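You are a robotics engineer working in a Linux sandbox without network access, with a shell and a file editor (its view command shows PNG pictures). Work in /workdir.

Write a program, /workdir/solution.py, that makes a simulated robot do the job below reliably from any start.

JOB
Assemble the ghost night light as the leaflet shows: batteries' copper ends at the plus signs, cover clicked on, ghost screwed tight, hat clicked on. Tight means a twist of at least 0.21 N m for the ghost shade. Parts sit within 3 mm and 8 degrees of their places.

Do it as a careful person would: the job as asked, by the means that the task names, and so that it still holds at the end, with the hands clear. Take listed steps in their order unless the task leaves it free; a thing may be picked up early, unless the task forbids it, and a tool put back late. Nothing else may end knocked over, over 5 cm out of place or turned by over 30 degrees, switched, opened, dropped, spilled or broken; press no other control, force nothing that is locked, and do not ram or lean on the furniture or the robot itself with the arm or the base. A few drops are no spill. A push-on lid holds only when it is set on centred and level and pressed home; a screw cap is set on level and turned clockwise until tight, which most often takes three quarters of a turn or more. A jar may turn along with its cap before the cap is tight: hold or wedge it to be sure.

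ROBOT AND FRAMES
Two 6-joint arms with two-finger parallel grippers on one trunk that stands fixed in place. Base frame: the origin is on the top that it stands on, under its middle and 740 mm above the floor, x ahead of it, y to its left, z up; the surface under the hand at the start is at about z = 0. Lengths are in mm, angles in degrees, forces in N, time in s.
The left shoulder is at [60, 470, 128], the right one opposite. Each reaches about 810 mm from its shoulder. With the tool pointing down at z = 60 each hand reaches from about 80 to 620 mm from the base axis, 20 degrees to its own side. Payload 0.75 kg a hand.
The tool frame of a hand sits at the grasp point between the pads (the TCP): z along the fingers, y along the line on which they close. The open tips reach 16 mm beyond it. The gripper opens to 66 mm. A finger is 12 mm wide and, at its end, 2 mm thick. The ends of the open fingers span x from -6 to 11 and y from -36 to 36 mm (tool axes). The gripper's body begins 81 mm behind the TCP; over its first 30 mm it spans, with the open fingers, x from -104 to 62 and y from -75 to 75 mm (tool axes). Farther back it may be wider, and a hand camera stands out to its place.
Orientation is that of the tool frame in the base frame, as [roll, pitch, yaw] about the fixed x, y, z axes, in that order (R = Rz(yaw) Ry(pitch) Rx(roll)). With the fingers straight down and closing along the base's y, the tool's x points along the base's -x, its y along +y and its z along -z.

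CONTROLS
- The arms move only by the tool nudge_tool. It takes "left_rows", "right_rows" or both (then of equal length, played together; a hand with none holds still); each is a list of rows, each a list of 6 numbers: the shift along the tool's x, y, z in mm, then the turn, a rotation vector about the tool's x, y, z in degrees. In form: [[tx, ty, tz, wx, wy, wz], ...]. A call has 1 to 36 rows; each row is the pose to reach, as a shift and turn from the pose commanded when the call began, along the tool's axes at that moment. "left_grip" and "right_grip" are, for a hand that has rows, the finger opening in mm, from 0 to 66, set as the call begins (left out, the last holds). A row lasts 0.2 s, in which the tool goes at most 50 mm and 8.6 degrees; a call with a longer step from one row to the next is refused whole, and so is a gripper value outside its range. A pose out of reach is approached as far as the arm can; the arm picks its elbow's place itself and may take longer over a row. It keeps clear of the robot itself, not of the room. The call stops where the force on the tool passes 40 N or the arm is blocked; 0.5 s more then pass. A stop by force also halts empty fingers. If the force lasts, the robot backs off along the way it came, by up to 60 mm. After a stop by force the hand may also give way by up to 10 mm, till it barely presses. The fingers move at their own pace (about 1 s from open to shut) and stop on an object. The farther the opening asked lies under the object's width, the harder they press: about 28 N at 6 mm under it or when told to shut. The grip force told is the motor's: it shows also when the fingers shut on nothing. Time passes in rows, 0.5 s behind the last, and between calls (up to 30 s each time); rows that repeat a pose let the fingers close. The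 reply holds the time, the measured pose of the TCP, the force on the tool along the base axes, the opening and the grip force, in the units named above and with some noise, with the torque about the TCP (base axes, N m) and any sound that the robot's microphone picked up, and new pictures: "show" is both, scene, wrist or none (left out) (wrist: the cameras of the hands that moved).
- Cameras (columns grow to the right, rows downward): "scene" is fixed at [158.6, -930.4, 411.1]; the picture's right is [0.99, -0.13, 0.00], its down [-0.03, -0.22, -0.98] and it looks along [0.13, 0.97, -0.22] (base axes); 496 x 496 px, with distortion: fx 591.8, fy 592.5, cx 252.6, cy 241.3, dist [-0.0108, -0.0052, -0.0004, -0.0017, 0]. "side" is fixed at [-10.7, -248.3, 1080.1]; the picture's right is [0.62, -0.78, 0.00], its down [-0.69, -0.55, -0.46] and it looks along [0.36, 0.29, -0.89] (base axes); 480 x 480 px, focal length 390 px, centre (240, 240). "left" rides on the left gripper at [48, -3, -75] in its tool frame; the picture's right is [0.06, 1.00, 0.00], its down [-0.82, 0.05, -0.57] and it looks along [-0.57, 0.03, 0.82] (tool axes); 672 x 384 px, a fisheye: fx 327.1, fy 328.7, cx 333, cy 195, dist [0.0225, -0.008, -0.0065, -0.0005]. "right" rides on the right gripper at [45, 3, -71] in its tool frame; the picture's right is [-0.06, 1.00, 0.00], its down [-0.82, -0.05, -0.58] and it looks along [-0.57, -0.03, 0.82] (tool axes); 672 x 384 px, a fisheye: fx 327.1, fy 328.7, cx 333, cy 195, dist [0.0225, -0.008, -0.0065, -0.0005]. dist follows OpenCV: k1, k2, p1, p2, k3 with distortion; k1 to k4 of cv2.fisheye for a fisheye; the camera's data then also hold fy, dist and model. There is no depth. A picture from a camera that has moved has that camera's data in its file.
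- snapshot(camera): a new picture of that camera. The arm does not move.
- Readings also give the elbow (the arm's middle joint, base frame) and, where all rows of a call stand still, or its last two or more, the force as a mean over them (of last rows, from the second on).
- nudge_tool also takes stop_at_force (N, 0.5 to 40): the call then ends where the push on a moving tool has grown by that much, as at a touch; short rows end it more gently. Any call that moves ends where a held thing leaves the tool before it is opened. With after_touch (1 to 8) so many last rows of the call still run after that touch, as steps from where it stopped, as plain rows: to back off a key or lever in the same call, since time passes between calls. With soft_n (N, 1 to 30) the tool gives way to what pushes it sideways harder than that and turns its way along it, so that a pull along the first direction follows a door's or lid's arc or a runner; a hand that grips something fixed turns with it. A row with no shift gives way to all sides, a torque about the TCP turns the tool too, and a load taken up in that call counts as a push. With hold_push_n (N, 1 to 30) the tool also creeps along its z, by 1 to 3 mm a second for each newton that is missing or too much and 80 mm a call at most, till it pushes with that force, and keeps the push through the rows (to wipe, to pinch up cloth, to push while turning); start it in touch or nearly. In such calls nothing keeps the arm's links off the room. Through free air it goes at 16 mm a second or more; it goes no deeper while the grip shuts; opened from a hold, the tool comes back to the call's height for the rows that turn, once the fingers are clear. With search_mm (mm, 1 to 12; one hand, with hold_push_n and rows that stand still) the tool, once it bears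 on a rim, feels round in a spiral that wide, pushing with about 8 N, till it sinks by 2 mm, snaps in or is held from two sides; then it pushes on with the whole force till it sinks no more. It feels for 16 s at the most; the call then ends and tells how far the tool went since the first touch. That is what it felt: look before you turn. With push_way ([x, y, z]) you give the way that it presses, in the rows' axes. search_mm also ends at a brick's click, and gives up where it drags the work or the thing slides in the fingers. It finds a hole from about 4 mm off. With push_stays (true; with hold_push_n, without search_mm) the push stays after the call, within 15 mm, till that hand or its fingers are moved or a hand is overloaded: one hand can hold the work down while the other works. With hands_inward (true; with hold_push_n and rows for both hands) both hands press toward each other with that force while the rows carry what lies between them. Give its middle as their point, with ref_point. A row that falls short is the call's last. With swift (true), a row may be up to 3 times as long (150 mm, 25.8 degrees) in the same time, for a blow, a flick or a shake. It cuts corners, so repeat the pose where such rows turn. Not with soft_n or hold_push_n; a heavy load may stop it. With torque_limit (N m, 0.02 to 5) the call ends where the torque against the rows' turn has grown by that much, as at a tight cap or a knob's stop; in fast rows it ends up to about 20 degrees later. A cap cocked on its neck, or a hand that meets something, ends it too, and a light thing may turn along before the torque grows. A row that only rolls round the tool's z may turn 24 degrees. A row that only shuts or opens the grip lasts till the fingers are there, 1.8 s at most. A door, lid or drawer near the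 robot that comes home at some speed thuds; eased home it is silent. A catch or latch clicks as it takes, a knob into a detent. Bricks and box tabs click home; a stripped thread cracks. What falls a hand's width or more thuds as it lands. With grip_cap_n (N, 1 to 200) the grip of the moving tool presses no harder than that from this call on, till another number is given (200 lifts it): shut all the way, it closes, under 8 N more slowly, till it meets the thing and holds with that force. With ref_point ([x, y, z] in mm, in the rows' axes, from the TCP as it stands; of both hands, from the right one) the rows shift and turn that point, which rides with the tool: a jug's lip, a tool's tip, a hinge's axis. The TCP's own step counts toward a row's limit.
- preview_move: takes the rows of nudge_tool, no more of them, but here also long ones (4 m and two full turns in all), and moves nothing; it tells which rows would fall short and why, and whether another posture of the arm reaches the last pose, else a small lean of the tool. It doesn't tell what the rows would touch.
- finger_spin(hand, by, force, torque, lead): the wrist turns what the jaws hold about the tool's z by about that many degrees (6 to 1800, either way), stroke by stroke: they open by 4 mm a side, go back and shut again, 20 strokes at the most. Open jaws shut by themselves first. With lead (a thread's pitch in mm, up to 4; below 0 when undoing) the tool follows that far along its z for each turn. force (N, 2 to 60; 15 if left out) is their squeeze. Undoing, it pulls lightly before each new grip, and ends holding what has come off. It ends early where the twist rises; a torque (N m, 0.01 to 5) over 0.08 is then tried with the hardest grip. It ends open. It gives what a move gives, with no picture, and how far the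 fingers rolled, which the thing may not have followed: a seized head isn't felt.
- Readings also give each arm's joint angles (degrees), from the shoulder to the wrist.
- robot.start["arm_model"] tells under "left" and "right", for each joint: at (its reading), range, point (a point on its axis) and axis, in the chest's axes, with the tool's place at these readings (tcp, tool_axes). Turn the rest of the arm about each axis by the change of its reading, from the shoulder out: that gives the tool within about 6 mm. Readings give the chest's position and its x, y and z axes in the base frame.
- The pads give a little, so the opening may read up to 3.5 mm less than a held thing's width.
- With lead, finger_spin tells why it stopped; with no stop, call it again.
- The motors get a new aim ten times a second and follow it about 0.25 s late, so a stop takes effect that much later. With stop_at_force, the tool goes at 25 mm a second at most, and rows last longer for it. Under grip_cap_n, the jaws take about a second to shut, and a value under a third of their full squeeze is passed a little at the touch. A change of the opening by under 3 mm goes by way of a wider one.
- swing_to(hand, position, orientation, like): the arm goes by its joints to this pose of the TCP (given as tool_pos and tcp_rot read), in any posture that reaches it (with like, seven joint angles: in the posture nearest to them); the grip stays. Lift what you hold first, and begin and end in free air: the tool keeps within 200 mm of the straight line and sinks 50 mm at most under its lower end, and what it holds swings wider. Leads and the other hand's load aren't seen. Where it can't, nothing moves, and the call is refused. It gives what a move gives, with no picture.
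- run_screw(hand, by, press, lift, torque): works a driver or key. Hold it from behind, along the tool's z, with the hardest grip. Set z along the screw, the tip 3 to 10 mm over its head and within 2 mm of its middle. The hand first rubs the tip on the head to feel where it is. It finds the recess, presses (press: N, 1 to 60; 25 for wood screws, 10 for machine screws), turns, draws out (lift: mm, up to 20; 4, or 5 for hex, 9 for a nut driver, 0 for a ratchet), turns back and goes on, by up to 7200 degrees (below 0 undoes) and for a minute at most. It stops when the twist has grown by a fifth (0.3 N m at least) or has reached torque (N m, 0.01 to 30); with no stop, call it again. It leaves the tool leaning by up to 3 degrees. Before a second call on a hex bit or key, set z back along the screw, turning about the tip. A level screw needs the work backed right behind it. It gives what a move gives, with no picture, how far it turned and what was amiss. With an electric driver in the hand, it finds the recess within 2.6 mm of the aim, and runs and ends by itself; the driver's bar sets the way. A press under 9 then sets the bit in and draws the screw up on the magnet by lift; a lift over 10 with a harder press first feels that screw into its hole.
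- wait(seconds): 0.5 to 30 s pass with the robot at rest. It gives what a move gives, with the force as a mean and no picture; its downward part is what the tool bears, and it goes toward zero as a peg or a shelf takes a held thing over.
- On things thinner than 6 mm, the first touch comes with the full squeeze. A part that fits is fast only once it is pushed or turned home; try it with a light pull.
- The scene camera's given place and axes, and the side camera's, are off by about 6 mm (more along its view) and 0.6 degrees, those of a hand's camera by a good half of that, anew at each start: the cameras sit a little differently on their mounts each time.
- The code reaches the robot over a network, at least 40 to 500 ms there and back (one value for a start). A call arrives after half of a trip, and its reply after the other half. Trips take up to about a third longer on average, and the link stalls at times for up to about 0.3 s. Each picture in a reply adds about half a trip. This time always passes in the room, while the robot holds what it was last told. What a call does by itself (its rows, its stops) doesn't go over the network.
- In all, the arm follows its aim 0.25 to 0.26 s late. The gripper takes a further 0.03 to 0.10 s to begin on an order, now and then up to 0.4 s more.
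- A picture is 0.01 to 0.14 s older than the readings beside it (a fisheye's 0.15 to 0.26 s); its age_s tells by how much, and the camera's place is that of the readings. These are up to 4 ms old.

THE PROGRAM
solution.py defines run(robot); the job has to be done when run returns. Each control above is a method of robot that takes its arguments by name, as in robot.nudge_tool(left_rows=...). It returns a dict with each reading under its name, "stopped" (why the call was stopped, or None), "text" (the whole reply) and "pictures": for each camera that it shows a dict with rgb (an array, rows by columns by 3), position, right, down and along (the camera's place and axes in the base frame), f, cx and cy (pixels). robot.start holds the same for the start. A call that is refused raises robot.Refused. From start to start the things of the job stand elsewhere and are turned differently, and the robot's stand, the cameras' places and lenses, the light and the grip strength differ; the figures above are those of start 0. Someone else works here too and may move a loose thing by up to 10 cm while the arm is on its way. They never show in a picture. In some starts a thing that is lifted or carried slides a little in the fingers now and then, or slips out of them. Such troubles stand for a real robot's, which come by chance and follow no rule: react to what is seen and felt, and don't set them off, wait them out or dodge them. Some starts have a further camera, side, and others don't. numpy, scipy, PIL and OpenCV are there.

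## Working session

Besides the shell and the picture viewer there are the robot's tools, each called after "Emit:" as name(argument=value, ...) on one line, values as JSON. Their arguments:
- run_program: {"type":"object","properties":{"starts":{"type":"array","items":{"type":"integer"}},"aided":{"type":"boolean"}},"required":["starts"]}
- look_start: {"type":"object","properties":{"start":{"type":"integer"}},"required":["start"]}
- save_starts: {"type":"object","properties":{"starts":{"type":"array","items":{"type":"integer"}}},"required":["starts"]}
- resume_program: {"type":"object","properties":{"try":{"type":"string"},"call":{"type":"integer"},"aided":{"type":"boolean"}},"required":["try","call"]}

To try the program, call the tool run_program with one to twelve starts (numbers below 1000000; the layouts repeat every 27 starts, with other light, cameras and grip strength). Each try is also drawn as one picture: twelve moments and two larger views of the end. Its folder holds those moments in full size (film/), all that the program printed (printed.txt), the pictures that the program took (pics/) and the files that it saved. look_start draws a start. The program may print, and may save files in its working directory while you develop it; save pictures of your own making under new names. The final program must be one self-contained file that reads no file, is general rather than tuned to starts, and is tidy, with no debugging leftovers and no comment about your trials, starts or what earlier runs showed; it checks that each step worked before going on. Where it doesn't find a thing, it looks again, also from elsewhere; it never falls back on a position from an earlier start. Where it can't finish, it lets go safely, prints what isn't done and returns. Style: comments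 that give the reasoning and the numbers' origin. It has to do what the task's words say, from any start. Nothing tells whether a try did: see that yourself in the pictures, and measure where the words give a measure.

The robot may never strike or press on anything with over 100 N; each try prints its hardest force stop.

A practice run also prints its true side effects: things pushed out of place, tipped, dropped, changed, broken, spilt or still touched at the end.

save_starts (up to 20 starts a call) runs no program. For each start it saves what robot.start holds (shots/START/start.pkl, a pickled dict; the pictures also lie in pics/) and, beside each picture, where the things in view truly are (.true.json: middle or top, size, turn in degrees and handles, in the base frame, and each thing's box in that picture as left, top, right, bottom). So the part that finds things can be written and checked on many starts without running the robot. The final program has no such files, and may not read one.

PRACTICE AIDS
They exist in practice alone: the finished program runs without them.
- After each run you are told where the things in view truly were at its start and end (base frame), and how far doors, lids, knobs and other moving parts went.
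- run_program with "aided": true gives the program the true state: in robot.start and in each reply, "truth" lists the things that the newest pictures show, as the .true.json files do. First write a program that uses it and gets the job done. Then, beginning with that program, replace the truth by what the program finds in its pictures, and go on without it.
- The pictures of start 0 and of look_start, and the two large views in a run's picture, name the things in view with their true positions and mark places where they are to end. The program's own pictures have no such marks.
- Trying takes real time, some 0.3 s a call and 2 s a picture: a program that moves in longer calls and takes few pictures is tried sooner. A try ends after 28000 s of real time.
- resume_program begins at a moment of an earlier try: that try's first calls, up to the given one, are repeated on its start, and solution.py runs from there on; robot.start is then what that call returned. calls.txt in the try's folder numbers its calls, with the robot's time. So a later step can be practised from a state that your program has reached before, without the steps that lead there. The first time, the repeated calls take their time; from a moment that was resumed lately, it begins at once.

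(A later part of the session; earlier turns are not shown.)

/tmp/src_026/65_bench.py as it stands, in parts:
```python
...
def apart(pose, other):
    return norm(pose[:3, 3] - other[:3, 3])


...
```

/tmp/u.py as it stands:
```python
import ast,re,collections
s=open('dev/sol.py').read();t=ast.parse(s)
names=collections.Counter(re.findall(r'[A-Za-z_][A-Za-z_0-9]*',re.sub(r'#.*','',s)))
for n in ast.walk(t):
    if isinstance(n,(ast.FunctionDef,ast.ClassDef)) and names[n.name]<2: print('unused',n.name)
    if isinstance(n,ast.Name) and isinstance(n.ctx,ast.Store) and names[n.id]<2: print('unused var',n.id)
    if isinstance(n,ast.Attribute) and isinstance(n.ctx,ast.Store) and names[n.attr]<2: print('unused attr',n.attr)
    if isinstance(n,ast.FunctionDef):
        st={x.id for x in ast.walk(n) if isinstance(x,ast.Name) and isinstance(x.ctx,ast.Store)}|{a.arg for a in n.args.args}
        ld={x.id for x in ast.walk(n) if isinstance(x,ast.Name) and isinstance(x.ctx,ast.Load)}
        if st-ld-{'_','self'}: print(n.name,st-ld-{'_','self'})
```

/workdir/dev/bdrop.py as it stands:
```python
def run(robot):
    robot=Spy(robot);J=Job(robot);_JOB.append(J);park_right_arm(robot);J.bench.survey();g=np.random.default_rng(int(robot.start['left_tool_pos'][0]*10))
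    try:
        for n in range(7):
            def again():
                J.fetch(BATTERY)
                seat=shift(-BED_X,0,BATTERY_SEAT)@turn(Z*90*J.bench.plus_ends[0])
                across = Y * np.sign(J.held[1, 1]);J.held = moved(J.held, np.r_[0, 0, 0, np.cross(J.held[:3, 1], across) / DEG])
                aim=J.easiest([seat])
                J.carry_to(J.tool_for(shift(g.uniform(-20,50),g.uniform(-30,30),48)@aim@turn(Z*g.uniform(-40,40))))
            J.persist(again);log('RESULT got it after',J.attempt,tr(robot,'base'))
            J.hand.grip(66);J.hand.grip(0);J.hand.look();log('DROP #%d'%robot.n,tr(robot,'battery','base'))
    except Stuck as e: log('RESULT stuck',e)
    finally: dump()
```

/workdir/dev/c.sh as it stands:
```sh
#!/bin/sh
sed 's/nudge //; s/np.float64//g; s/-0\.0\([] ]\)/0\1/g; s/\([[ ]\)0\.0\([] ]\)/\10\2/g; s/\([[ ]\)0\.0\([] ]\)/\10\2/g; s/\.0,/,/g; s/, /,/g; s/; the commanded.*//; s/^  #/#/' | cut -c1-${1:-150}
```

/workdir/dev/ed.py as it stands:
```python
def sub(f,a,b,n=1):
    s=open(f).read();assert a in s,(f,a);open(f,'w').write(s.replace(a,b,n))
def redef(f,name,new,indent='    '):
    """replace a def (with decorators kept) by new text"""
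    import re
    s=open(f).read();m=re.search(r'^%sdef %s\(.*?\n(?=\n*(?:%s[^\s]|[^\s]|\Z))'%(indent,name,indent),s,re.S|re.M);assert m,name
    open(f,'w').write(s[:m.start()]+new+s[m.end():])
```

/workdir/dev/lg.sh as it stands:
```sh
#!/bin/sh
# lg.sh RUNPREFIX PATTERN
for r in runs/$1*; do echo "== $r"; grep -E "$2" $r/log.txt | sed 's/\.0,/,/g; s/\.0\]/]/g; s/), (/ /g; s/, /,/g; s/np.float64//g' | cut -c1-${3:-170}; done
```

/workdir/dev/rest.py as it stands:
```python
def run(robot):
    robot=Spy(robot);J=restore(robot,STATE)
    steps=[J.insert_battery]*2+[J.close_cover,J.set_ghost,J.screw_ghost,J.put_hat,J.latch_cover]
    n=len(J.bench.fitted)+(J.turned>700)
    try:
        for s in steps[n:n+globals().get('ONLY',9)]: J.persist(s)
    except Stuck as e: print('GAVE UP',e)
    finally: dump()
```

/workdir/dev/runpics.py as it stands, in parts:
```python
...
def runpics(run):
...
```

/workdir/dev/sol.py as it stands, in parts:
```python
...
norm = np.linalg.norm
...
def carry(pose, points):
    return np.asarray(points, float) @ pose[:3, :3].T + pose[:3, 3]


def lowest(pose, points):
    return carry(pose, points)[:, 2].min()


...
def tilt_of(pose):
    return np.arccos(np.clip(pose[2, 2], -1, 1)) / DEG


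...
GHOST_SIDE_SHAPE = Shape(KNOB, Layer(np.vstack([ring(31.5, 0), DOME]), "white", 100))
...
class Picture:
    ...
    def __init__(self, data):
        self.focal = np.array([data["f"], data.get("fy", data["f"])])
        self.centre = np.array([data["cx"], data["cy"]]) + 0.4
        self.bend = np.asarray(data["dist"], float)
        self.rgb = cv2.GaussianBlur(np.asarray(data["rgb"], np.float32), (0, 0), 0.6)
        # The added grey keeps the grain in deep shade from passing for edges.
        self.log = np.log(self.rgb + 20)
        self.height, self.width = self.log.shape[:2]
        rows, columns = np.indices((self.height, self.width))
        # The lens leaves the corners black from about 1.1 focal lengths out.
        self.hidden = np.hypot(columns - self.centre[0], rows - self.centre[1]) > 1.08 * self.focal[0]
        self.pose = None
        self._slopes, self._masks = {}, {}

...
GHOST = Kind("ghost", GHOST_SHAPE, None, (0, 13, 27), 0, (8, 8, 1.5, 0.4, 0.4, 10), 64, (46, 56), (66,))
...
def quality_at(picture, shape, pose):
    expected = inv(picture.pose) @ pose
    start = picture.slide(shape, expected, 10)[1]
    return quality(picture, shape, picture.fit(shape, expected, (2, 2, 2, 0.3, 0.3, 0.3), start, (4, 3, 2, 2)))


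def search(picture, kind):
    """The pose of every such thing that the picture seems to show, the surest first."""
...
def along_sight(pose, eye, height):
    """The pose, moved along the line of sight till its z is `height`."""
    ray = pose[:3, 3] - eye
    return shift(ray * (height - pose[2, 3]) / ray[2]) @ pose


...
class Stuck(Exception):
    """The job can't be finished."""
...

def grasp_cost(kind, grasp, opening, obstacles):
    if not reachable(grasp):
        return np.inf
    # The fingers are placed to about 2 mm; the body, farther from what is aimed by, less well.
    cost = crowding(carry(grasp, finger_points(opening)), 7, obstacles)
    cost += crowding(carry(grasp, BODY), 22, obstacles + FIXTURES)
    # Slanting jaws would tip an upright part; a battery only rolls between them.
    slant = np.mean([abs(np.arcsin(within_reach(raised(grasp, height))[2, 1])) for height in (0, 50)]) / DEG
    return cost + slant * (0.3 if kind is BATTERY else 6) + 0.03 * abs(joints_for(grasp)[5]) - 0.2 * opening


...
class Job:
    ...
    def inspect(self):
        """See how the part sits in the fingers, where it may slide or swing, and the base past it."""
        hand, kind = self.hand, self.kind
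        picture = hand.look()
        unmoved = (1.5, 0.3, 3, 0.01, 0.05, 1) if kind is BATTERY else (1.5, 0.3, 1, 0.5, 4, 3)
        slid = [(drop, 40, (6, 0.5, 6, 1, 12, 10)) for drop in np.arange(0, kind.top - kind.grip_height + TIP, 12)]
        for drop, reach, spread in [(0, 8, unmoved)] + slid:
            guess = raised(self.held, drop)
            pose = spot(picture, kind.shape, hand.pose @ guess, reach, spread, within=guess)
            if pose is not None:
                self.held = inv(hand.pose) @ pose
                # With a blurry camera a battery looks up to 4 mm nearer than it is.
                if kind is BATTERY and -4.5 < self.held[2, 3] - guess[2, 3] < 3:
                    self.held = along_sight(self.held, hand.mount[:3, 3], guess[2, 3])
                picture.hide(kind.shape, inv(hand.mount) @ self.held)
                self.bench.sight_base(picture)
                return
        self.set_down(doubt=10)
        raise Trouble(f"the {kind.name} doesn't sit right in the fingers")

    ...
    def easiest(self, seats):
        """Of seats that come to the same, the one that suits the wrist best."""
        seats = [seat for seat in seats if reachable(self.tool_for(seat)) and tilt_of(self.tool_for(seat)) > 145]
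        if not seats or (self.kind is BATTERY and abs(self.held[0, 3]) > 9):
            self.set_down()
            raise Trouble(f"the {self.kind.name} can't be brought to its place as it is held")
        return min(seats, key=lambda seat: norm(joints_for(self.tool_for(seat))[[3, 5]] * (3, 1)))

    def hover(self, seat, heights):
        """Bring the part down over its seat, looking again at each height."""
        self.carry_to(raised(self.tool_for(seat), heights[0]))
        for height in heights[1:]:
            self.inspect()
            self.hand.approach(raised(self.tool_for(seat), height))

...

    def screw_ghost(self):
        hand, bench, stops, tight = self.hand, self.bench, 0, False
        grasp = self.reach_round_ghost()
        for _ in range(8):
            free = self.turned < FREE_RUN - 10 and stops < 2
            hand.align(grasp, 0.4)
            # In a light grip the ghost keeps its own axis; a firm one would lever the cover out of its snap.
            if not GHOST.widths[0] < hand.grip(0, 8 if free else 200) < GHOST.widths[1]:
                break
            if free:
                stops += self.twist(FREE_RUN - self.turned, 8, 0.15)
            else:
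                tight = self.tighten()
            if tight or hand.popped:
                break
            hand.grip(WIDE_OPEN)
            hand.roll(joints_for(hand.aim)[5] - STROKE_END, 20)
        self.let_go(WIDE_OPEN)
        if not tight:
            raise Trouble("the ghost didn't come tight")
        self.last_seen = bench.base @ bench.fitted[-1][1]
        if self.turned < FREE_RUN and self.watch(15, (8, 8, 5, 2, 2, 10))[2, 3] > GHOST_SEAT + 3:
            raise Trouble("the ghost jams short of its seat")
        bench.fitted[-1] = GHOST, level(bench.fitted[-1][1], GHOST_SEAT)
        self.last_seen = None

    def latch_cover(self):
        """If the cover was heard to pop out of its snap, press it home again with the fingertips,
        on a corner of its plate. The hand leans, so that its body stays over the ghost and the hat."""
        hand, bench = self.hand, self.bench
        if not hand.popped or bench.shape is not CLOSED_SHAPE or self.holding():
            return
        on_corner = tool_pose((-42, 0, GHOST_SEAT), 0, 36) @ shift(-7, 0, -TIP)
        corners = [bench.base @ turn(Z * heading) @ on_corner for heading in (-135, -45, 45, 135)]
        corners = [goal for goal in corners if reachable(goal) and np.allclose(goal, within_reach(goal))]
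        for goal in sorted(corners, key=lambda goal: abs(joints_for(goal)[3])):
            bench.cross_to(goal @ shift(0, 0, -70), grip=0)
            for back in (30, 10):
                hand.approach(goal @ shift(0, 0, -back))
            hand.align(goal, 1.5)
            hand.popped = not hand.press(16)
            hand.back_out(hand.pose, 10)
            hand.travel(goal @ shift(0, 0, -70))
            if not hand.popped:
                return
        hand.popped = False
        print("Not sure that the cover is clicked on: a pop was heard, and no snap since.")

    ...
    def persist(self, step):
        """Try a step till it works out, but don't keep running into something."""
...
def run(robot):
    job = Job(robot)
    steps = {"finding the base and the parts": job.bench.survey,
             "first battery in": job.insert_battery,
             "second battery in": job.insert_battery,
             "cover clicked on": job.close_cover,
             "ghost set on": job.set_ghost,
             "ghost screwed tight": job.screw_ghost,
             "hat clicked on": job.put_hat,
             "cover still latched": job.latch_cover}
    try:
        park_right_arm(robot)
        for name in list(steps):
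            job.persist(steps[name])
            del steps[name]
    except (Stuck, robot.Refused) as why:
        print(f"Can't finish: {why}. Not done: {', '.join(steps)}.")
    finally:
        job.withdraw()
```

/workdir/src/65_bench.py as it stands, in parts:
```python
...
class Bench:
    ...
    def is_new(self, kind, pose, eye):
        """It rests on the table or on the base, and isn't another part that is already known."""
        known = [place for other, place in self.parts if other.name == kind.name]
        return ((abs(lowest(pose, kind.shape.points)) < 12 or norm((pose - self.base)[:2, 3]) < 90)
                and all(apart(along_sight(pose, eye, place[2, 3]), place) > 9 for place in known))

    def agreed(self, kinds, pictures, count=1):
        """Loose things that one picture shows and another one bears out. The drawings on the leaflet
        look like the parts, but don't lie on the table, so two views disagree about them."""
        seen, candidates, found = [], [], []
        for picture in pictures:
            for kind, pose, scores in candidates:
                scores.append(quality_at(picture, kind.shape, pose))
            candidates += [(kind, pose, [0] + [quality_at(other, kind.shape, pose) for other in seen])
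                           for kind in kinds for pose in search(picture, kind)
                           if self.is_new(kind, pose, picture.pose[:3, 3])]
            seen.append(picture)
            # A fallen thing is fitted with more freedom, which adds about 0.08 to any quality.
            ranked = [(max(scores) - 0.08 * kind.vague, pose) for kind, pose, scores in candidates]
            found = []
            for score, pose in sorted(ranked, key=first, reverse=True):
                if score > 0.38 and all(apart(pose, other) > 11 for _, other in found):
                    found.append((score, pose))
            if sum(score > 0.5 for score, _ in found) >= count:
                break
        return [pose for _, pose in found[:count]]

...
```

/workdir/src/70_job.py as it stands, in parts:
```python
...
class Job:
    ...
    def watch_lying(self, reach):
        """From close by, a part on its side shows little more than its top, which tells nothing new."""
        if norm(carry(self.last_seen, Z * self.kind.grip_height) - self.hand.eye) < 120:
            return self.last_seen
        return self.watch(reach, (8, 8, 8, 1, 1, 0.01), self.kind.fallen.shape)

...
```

View /workdir/pics/m.png

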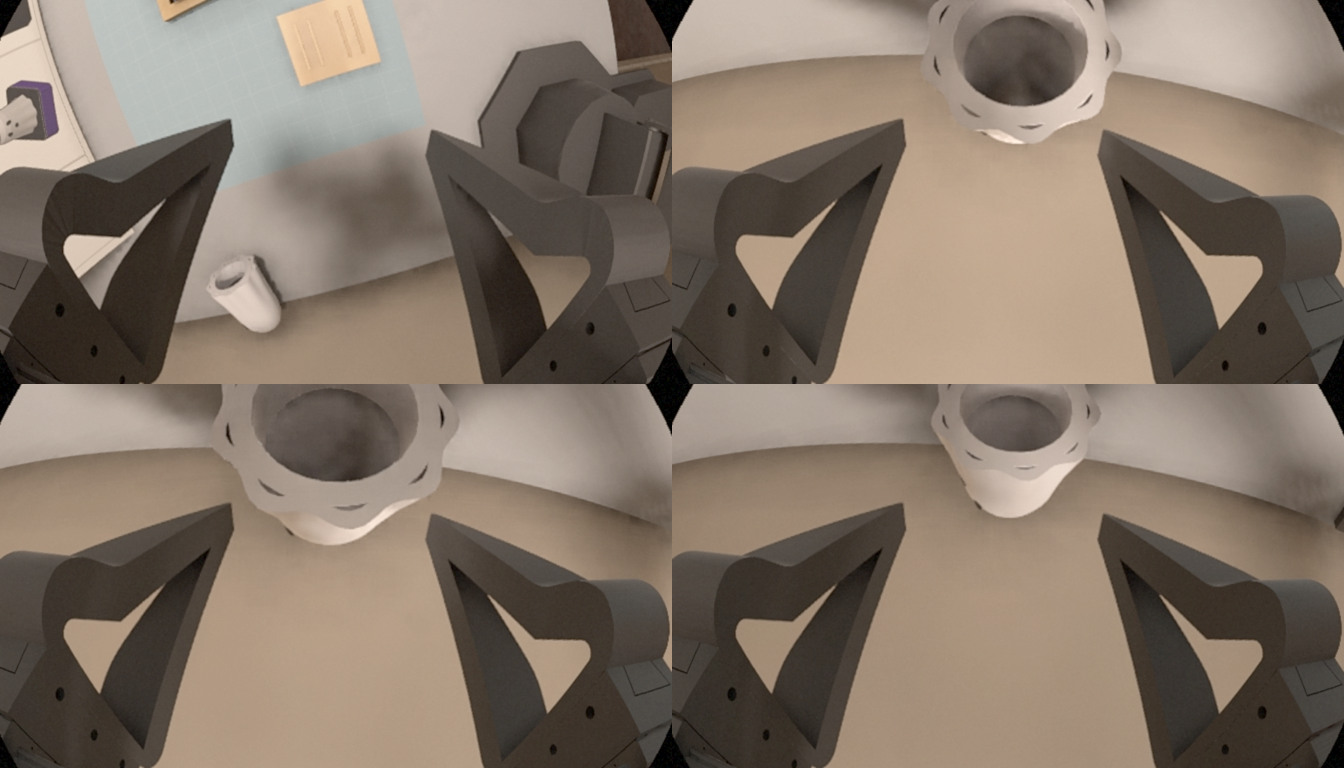

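```bash
cd /workdir && ls runs | tail -3 && cat dev/runpics.py && cat dev/drop.py dev/drops.py && cat src/[0-8]*.py | cmp - dev/sol.py && cp dev/sol.py keep/v2.py
```

```text
051_start66
051_start76
052_start45
from t import *
def runpics(run):
    P=pickle.load(open('runs/'+run+'/pics.pkl','rb'))
    fs=[f for f in glob.glob('runs/'+run+'/pics/*_left.png') if '/000_' not in f];fs.sort(key=lambda f:int(f.split('/')[-1].split('_')[0]));fs=fs[-len(P):]
    class L:
        def __len__(s): return len(P)
        def __getitem__(s,i):
            d=P[i];p=loadpic(fs[i]);p.pose=d.get('final',d['pose']);p.mount=d['mount'];p.d=d;p.reading=d['reading']
            for sh in finger_shapes(d['opening']): p.hide(sh,inv(d['mount']))
            return p
    return L()
# drop the parts named in DROPS near the end of their first carry
_hover=Job.hover
def _h(s,seat,heights):
    if s.kind.name in DROPS:
        DROPS.remove(s.kind.name);g=np.random.default_rng(int(s.hand.reply['time']*10)+SEED)
        off=carry(turn(Z*g.uniform(0,360)),X*g.uniform(0,{'battery':55,'cover':80,'ghost':75,'hat':50}[s.kind.name]))
        s.carry_to(shift(off)@raised(s.tool_for(seat),heights[0]+g.uniform(-10,15)))
        s.hand.grip(66);s.hand.nudge((0,0,25,0,0,0));s.hand.grip(0);s.hand.look();log('DROP #%d'%s.hand.robot.n,s.kind.name,off);raise Stopped('dropped')
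    _hover(s,seat,heights)
Job.hover=_h
DROPS=['battery','battery','cover','cover','ghost','hat'];SEED=1
```

```bash
cd /workdir && cat > /tmp/e.py <<'E'
import sys; sys.path.insert(0,'dev')
from ed import *
f='src/70_job.py'
sub(f,'''        """From close by, a part on its side shows little more than its top, which tells nothing new."""
        if norm(carry(self.last_seen, Z * self.kind.grip_height) - self.hand.eye) < 120:
''','''        """From close by, a part on its side shows little more than one end, which tells nothing new."""
        if norm(carry(self.last_seen, self.kind.shape.points) - self.hand.eye, axis=1).min() < 90:
''')
f='src/65_bench.py'
sub(f,'''            candidates += [(kind, pose, [0] + [quality_at(other, kind.shape, pose) for other in seen])
                           for kind in kinds for pose in search(picture, kind)
                           if self.is_new(kind, pose, picture.pose[:3, 3])]
''','''            candidates += [(kind, pose, [0] + [quality_at(other, kind.shape, pose) for other in seen])
                           for kind in kinds for pose in self.newly_seen(kind, picture)]
''')
redef(f,'is_new','''    def newly_seen(self, kind, picture):
        """Such parts in a picture that rest on the table or on the base, and aren't known already."""
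        eye = picture.pose[:3, 3]
        known = [place for other, place in self.parts if other.name == kind.name]
        for pose in search(picture, kind):
            bottom = lowest(pose, kind.shape.points)
            rests = abs(bottom) < 12 or norm((pose - self.base)[:2, 3]) < 90
            if rests and all(apart(along_sight(pose, eye, place[2, 3]), place) > 9 for place in known):
                # What seems sunk into the table is nearer than it looks.
                yield along_sight(pose, eye, pose[2, 3] - min(bottom, 0)) if kind.vague else pose
''')
E
./py /tmp/e.py; dev/build.sh dev/trace.py dev/state.py dev/rest.py
cat > /tmp/a.py <<'E'
import sys; sys.path.insert(0,'dev')
from runpics import *
P=runpics('052_start45')
for i in range(11):
    p=P[i]
    for pose in search(p,GHOST.fallen):
        b=lowest(pose,GHOST.shape.points);q=along_sight(pose,p.pose[:3,3],pose[2,3]-min(b,0))
        print(i,carry(pose,GHOST.shape.middle).round(1),'t%.0f'%tilt_of(pose),round(b,1),carry(q,GHOST.shape.middle).round(1),[round(quality_at(P[j],GHOST_SIDE_SHAPE,pose),2) for j in range(11)],[round(quality_at(P[j],GHOST_SIDE_SHAPE,q),2) for j in range(11)])
E
./py /tmp/a.py | sed 's/np.float64//g'
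```

```text
0 [380.  177.   37.6] t106 8.4 [380.  177.   37.6] [(0.41), (0.34), (0.2), (0.09), (0.17), (0.28), (0.15), (0.3), (0.05), 0.0, 0.0] [(0.41), (0.34), (0.2), (0.09), (0.17), (0.28), (0.15), (0.3), (0.05), 0.0, 0.0]
0 [380.  177.   37.6] t106 8.4 [380.  177.   37.6] [(0.41), (0.34), (0.2), (0.09), (0.17), (0.28), (0.15), (0.3), (0.05), 0.0, 0.0] [(0.41), (0.34), (0.2), (0.09), (0.17), (0.28), (0.15), (0.3), (0.05), 0.0, 0.0]
0 [605.5 108.6  38.6] t92 8.6 [605.5 108.6  38.6] [(0.34), (0.32), 0.0, 0.0, 0.0, 0.0, (0.07), 0.0, 0.0, 0.0, 0.0] [(0.34), (0.32), 0.0, 0.0, 0.0, 0.0, (0.07), 0.0, 0.0, 0.0, 0.0]
1 [459.  573.2  18.5] t100 -8.6 [454.8 562.7  27.1] [0.0, (0.8), 0.0, 0.0, 0.0, 0.0, 0.0, 0.0, 0.0, 0.0, (0.79)] [0.0, (0.68), 0.0, 0.0, 0.0, 0.0, 0.0, 0.0, 0.0, 0.0, (0.73)]
1 [459.  573.2  18.5] t100 -8.6 [454.8 562.7  27.1] [0.0, (0.8), 0.0, 0.0, 0.0, 0.0, 0.0, 0.0, 0.0, 0.0, (0.79)] [0.0, (0.68), 0.0, 0.0, 0.0, 0.0, 0.0, 0.0, 0.0, 0.0, (0.73)]
1 [459.9 585.1  14.6] t113 -16.4 [451.9 563.9  31. ] [0.0, (0.5), 0.0, 0.0, 0.0, 0.0, 0.0, 0.0, 0.0, 0.0, (0.49)] [0.0, (0.4), 0.0, 0.0, 0.0, 0.0, 0.0, 0.0, 0.0, 0.0, (0.61)]
1 [658.8 262.7  19.5] t95 -8.2 [650.4 260.8  27.6] [0.0, (0.49), (0.22), 0.0, 0.0, 0.0, (0.19), (0.1), 0.0, 0.0, (0.16)] [0.0, (0.46), (0.22), 0.0, 0.0, 0.0, (0.18), (0.13), 0.0, 0.0, (0.16)]
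2 [ 377.4 -178.1   42.3] t70 -4.1 [ 377.6 -172.6   46.4] [0.0, 0.0, (0.52), (0.31), 0.0, 0.0, (0.17), 0.0, 0.0, 0.0, 0.0] [0.0, 0.0, (0.52), (0.28), 0.0, 0.0, (0.12), 0.0, 0.0, 0.0, 0.0]
2 [705.3 278.2  -9. ] t33 -66.7 [653.3 261.   57.7] [0.0, (0.31), (0.52), 0.0, 0.0, 0.0, (0.15), (0.06), 0.0, 0.0, (0.06)] [0.0, (0.25), (0.08), 0.0, 0.0, 0.0, 0.0, (0.06), 0.0, 0.0, (0.04)]
2 [705.3 278.2  -9. ] t33 -66.7 [653.3 261.   57.7] [0.0, (0.31), (0.52), 0.0, 0.0, 0.0, (0.15), (0.06), 0.0, 0.0, (0.06)] [0.0, (0.25), (0.08), 0.0, 0.0, 0.0, 0.0, (0.06), 0.0, 0.0, (0.04)]
2 [706.6 278.5  -9.8] t30 -67.4 [653.7 261.   57.6] [0.0, (0.37), (0.52), 0.0, 0.0, 0.0, (0.17), (0.07), 0.0, 0.0, (0.05)] [0.0, (0.27), (0.09), 0.0, 0.0, 0.0, 0.0, (0.06), 0.0, 0.0, (0.05)]
2 [706.6 278.5  -9.8] t30 -67.4 [653.7 261.   57.6] [0.0, (0.37), (0.52), 0.0, 0.0, 0.0, (0.17), (0.07), 0.0, 0.0, (0.05)] [0.0, (0.27), (0.09), 0.0, 0.0, 0.0, 0.0, (0.06), 0.0, 0.0, (0.05)]
4 [807.4 396.6  54. ] t86 18.8 [807.4 396.6  54. ] [0.0, 0.0, 0.0, 0.0, (0.5), 0.0, 0.0, 0.0, 0.0, 0.0, 0.0] [0.0, 0.0, 0.0, 0.0, (0.5), 0.0, 0.0, 0.0, 0.0, 0.0, 0.0]
4 [356.6 161.2  12.7] t106 -16.6 [356.5 171.5  29.2] [(0.1), (0.14), (0.14), (0.13), (0.41), (0.13), (0.15), (0.22), (0.19), 0.0, 0.0] [(0.16), (0.18), (0.14), (0.12), (0.16), (0.19), (0.14), (0.25), (0.18), 0.0, 0.0]
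4 [356.6 160.6  11.8] t106 -17.4 [356.4 171.4  29.2] [(0.11), (0.12), (0.15), (0.12), (0.4), (0.14), (0.12), (0.26), (0.22), 0.0, 0.0] [(0.15), (0.14), (0.17), (0.12), (0.29), (0.19), (0.14), (0.25), (0.18), 0.0, 0.0]
4 [356.6 160.7  11.8] t106 -17.4 [356.4 171.5  29.2] [(0.11), (0.13), (0.15), (0.12), (0.4), (0.13), (0.15), (0.25), (0.21), 0.0, 0.0] [(0.16), (0.16), (0.15), (0.13), (0.3), (0.19), (0.15), (0.26), (0.17), 0.0, 0.0]
5 [600.9 357.   58.9] t65 9.9 [600.9 357.   58.9] [(0.23), 0.0, 0.0, 0.0, (0.1), (0.49), 0.0, (0.16), (0.2), 0.0, 0.0] [(0.23), 0.0, 0.0, 0.0, (0.1), (0.49), 0.0, (0.16), (0.2), 0.0, 0.0]
8 [344.8 198.4  28.3] t124 -5.9 [342.3 202.   34.2] [(0.2), (0.16), (0.19), (0.17), (0.21), (0.08), (0.18), (0.06), (0.33), 0.0, 0.0] [(0.24), (0.19), (0.13), (0.17), (0.08), (0.08), (0.23), (0.1), (0.33), 0.0, 0.0]
8 [563.  355.6  94.9] t22 38.5 [563.  355.6  94.9] [(0.25), 0.0, 0.0, 0.0, (0.04), (0.18), 0.0, (0.37), (0.41), 0.0, 0.0] [(0.25), 0.0, 0.0, 0.0, (0.04), (0.18), 0.0, (0.37), (0.41), 0.0, 0.0]
8 [563.  355.6  94.9] t22 38.5 [563.  355.6  94.9] [(0.25), 0.0, 0.0, 0.0, (0.04), (0.18), 0.0, (0.37), (0.41), 0.0, 0.0] [(0.25), 0.0, 0.0, 0.0, (0.04), (0.18), 0.0, (0.37), (0.41), 0.0, 0.0]
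10 [459.9 565.4  21.7] t101 -5.6 [456.4 561.5  27.3] [0.0, (0.73), 0.0, 0.0, 0.0, 0.0, 0.0, 0.0, 0.0, 0.0, (0.79)] [0.0, (0.61), 0.0, 0.0, 0.0, 0.0, 0.0, 0.0, 0.0, 0.0, (0.75)]
10 [460.1 565.6  21.4] t100 -5.7 [456.6 561.6  27.2] [0.0, (0.74), 0.0, 0.0, 0.0, 0.0, 0.0, 0.0, 0.0, 0.0, (0.77)] [0.0, (0.63), 0.0, 0.0, 0.0, 0.0, 0.0, 0.0, 0.0, 0.0, (0.75)]
10 [630.7 249.6  31.2] t92 1.6 [630.7 249.6  31.2] [(0.22), (0.24), (0.12), 0.0, 0.0, 0.0, (0.28), (0.12), 0.0, 0.0, (0.38)] [(0.22), (0.24), (0.12), 0.0, 0.0, 0.0, (0.28), (0.12), 0.0, 0.0, (0.38)]
10 [630.8 249.6  31.2] t92 1.5 [630.8 249.6  31.2] [(0.21), (0.24), (0.15), 0.0, 0.0, 0.0, (0.25), (0.13), 0.0, 0.0, (0.39)] [(0.21), (0.24), (0.15), 0.0, 0.0, 0.0, (0.25), (0.13), 0.0, 0.0, (0.39)]
10 [562.8 263.5  68.7] t73 24.6 [562.8 263.5  68.7] [0.0, (0.22), (0.1), 0.0, 0.0, 0.0, (0.15), (0.21), 0.0, 0.0, (0.4)] [0.0, (0.22), (0.1), 0.0, 0.0, 0.0, (0.15), (0.21), 0.0, 0.0, (0.4)]
```

```bash
cd /workdir && cat > /tmp/e.py <<'E'
import sys; sys.path.insert(0,'dev')
from ed import *
sub('src/65_bench.py','''                # What seems sunk into the table is nearer than it looks.
                yield along_sight(pose, eye, pose[2, 3] - min(bottom, 0)) if kind.vague else pose''','''                # The table's height is known to 2 mm: what seems sunk deeper is nearer than it looks.
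                yield along_sight(pose, eye, pose[2, 3] - min(bottom + 2, 0))''')
E
./py /tmp/e.py; dev/build.sh dev/trace.py dev/state.py dev/rest.py
```

```text
(no output)
```

Emit:
resume_program(try="045_start45", call=266, aided=true)

```text
start 45: the program ran to its end; ended at 1032 s after 226 calls; force stops 0; side effects: none; picture: runs/053_start45/film.png
truly, at the start (base frame, mm): green battery middle [488.0, 315.0, 7.0], turned -58.0 degrees; green battery middle [344.0, 42.0, 7.0], turned -150.0 degrees; bulb cover middle [374.0, 355.0, 11.0], turned -104.0 degrees; ghost shade middle [483.0, 157.0, 48.0], turned 56.0 degrees; witch hat middle [265.0, -41.0, 23.0], turned 128.0 degrees; square potion bottle middle [341.0, -92.0, 35.0], turned -115.0 degrees; six-sided potion bottle middle [261.0, -137.0, 35.0], turned -75.0 degrees; round potion bottle middle [416.0, -132.0, 35.0], turned -70.0 degrees; oval potion bottle middle [261.0, -212.0, 35.0], turned -110.0 degrees; night light base middle [361.0, 183.0, 15.0], turned -90.0 degrees; potion stand middle [366.0, -297.0, 10.0], turned -90.0 degrees; pumpkin stopper middle [261.0, -315.0, 26.0], turned -90.0 degrees; leaflet middle [668.0, 221.0, 133.0], turned -89.0 degrees; eyeball stopper middle [261.0, -360.0, 25.0], turned -90.0 degrees
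truly, at the end (base frame, mm): bulb cover middle [361.0, 183.0, 36.0], turned -90.0 degrees; ghost shade middle [361.0, 183.0, 82.0], turned -24.0 degrees; witch hat middle [361.0, 183.0, 146.0], turned 160.0 degrees; night light base middle [361.0, 183.0, 15.0], turned -90.0 degrees; eyeball stopper middle [261.0, -360.0, 25.0], turned -90.0 degrees; pumpkin stopper middle [261.0, -315.0, 26.0], turned -90.0 degrees; potion stand middle [366.0, -297.0, 10.0], turned -90.0 degrees; oval potion bottle middle [261.0, -212.0, 35.0], turned -110.0 degrees; leaflet middle [668.0, 221.0, 133.0], turned -89.0 degrees; square potion bottle middle [341.0, -92.0, 35.0], turned -115.0 degrees; six-sided potion bottle middle [261.0, -137.0, 35.0], turned -75.0 degrees; round potion bottle middle [416.0, -132.0, 35.0], turned -70.0 degrees; leaflet middle [645.0, -297.0, 133.0], turned -90.0 degrees
```

```bash
cd /workdir && dev/lg.sh 053 'TROUBLE|LOCATE|UNSEEN|pop|REST|twist True|GRASP|FETCHED|stopped|FAIL' 200 | head -50
```

```text
== runs/053_start45
LOCATE #24 ghost [455.9 564.9 25.2] t100 a92 [([453,550,27],-4,95)]
GRASP ghost 66 [92.2 45.0 0] cost 93.57
FETCHED ghost [-39.9 0.0 48.8 1.7 149.7 0.5] [([452,552,28],-12,99)]
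REST ghost [378.3 358.3 35.6] tool tilt 54 part tilt 96 [-9.2 13.9 132.9 68.7 59.9 -140.8]
  #40 t588 nudge [110.5 79.2 -207.6 140.9 -4.3 102.3]  @ [434.6 541.2 52.9] F [-12,3,1] M [-23,-24,-14] g 0.00 stopped in row 8 (left hand): the held thing left the tool; the commanded pose is now the
TROUBLE in set_ghost stopped in row 8 (left hand): the held thing left the tool; the commanded pose is now the measured one
LOCATE #56 ghost [425.7 508.2 24.9] t100 a96 [([423,497,26],4,95)]
GRASP ghost 66 [-84.3 -18.0 0] cost 18.84
FETCHED ghost [59.3 0.0 24.6 -150.0 -0.9 98.8] [([423,497,26],4,95)]
REST ghost [378.3 358.3 26.4] tool tilt 17 part tilt 96 [27.4 14.8 113.4 -15.3 63.3 -44.4]
TROUBLE in set_ghost the ghost can't be brought to its place as it is held
LOCATE #79 ghost [384.4 343.7 25.9] t93 a104 [([380,339,27],8,95)]
GRASP ghost 66 [104.3 -36.0 0] cost -11.33
FETCHED ghost [-53.6 0.0 -37.1 0.2 56.6 0.4] [([381,339,27],7,95)]
REST ghost [378.3 358.3 65.2] tool tilt 57 part tilt 0 [49.0 9.5 133.2 -68.9 63.4 137.4]
TROUBLE in set_ghost the ghost can't be brought to its place as it is held
LOCATE #103 ghost [378.8 355.1 50.3] t0 a-99 [([373,351,48],-4,0)]
GRASP ghost 66 [-19.8 0.0 0] cost -13.20
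FETCHED ghost [-0.1 0.0 -65.5 -0.1 -0.4 15.9] [([374,351,48],-4,0)]
  #175 t955 nudge [0.0 0.0 0.1 0.0 0.0 10] {'torque_limit': 0.265} @ [360.2 183.1 108.4] F [-3,2,0] M [-31,-9,-11] g 50.20 stopped in row 5 (left hand): the torque grew by the amount asked; the comman
twist True ((10.0),1.25,0.265) False 715.45 [([361,183,36],-89,0 [361,183,82],-23,0)]
GRASP hat 46 [-67.4 0.0 0] cost -9.20
FETCHED hat [-0.5 0.0 -23.4 1.0 1.5 67.4] [([267,-40,23],128,0)]
```

```bash
cd /workdir && ls runs/051_start76; sed -n '1,3p;143,146p' runs/051_start76/calls.txt | cut -c1-420; grep -ciE 'heard|snap' runs/051_start76/calls.txt; grep -n '0.265' runs/051_start76/calls.txt runs/051_start65/calls.txt | cut -c1-300; grep -n '#\|"""' dev/sol.py | grep -iE 'trial|start [0-9]|run [0-9]|earlier|debug|tested|showed' 
```

```text
calls.txt
film
film.png
log.txt
pics
pics.pkl
printed.txt
solution.py
states.pkl
1 3.7 s nudge_tool
2 3.8 s snapshot
3 6.6 s nudge_tool
143 199.2 s snapshot
144 201.4 s nudge_tool
145 204.6 s nudge_tool
146 207.5 s nudge_tool
69
```

```bash
cd /workdir && cat > /tmp/e.py <<'E'
import sys; sys.path.insert(0,'dev')
from ed import *
sub('src/30_picture.py','''        self.centre = np.array([data["cx"], data["cy"]]) + 0.4
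''','''        # Counted in array indices, the optical axis lies 0.4 px past the given centre.
        self.centre = np.array([data["cx"], data["cy"]]) + 0.4
''')
f='src/68_grasp.py'
sub(f,'''def grasp_cost(kind, grasp, opening, obstacles):
''','''def grasp_cost(kind, grasp, opening, obstacles):
    """Room counts most; then level jaws, a wide opening and a wrist near the middle of its range."""
''')
f='src/70_job.py'
sub(f,'''        unmoved = (1.5''','''        # First as it was gripped; then lower and lower in the fingers, where it also swings more.
        unmoved = (1.5''')
sub(f,'''        """Of seats that come to the same, the one that suits the wrist best."""
''','''        """Of seats that come to the same, the one that suits the wrist best. A battery held more than
        9 mm off its middle would bring the fingers down on its clips, so it is taken afresh."""
''')
sub(f,'''        """Bring the part down over its seat, looking again at each height."""
''','''        """Bring the part down over its seat, looking again at each height. At the last one it is still
        a few mm clear of the rim, neck or knob below."""
''')
sub(f,'''    def screw_ghost(self):
''','''    def screw_ghost(self):
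        """The free run takes three strokes of the wrist and the tightening one; the rest are spare."""
''')
sub(f,'''            return
        on_corner''','''            return
        print("The cover popped out of its snap: pressing it home again.")
        on_corner''')
redef(f,'persist','''    def persist(self, name, step):
        """Try a step till it works out, but don't keep running into something."""
        self.attempt = 0
        while True:
            try:
                self.latch_cover()
                return step()
            except (Trouble, Stopped) as why:
                self.attempt += 1
                if self.attempt == 10 or self.hand.knocks > 2:
                    raise Stuck(why) from why
                print(f"Not yet done ({name}): {why}. Trying again.")
''')
sub('src/80_run.py','job.persist(steps[name])','job.persist(name, steps[name])')
sub('dev/rest.py','J.persist(s)','J.persist(s.__name__,s)')
sub('dev/bdrop.py','J.persist(again)','J.persist("x",again)')
E
./py /tmp/e.py; awk 'length>120{print FILENAME":"FNR": "$0}' src/*.py; dev/build.sh; ./py /tmp/u.py; ./py -c "import solution"; cmp solution.py dev/sol.py; tail -52 solution.py; grep -n "+ 0.4" -r dev/*.py | grep -v sol.py | head -3; md5sum solution.py
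```

```text
outline {'eye'}

    def put_hat(self):
        self.fetch(HAT)
        seat = self.easiest([raised(turn(Z * yaw), GHOST_SEAT + HAT_ON_GHOST) for yaw in range(0, 360, 15)])
        # The hat catches on the ghost's knob from about 1.3 mm off: each further try aims a little to another side.
        aim = shift(carry(turn(Z * 137 * self.attempt), X * 1.2 * bool(self.attempt))) @ seat
        self.hover(aim, (45, 29, 17))
        if not self.snap_in(aim, 8):
            raise Trouble("the hat didn't snap on")
        self.leave_in(seat, 38)

    def persist(self, name, step):
        """Try a step till it works out, but don't keep running into something."""
        self.attempt = 0
        while True:
            try:
                self.latch_cover()
                return step()
            except (Trouble, Stopped) as why:
                self.attempt += 1
                if self.attempt == 10 or self.hand.knocks > 2:
                    raise Stuck(why) from why
                print(f"Not yet done ({name}): {why}. Trying again.")

    def withdraw(self):
        """Put down what is still held, and take the hand clear of the work."""
        with suppress(Stopped):
            if self.holding():
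                self.set_down()
        with suppress(Stopped):
            self.bench.cross_to(tool_pose(*LOOKOUTS[0]), grip=WIDE_OPEN)


def run(robot):
    job = Job(robot)
    steps = {"finding the base and the parts": job.bench.survey,
             "first battery in": job.insert_battery,
             "second battery in": job.insert_battery,
             "cover clicked on": job.close_cover,
             "ghost set on": job.set_ghost,
             "ghost screwed tight": job.screw_ghost,
             "hat clicked on": job.put_hat,
             "cover still latched": job.latch_cover}
    try:
        park_right_arm(robot)
        for name in list(steps):
            job.persist(name, steps[name])
            del steps[name]
    except (Stuck, robot.Refused) as why:
        print(f"Can't finish: {why}. Not done: {', '.join(steps)}.")
    finally:
        job.withdraw()
11c6b45ca2c53bf99a31377ddd7b7c81  solution.py
```

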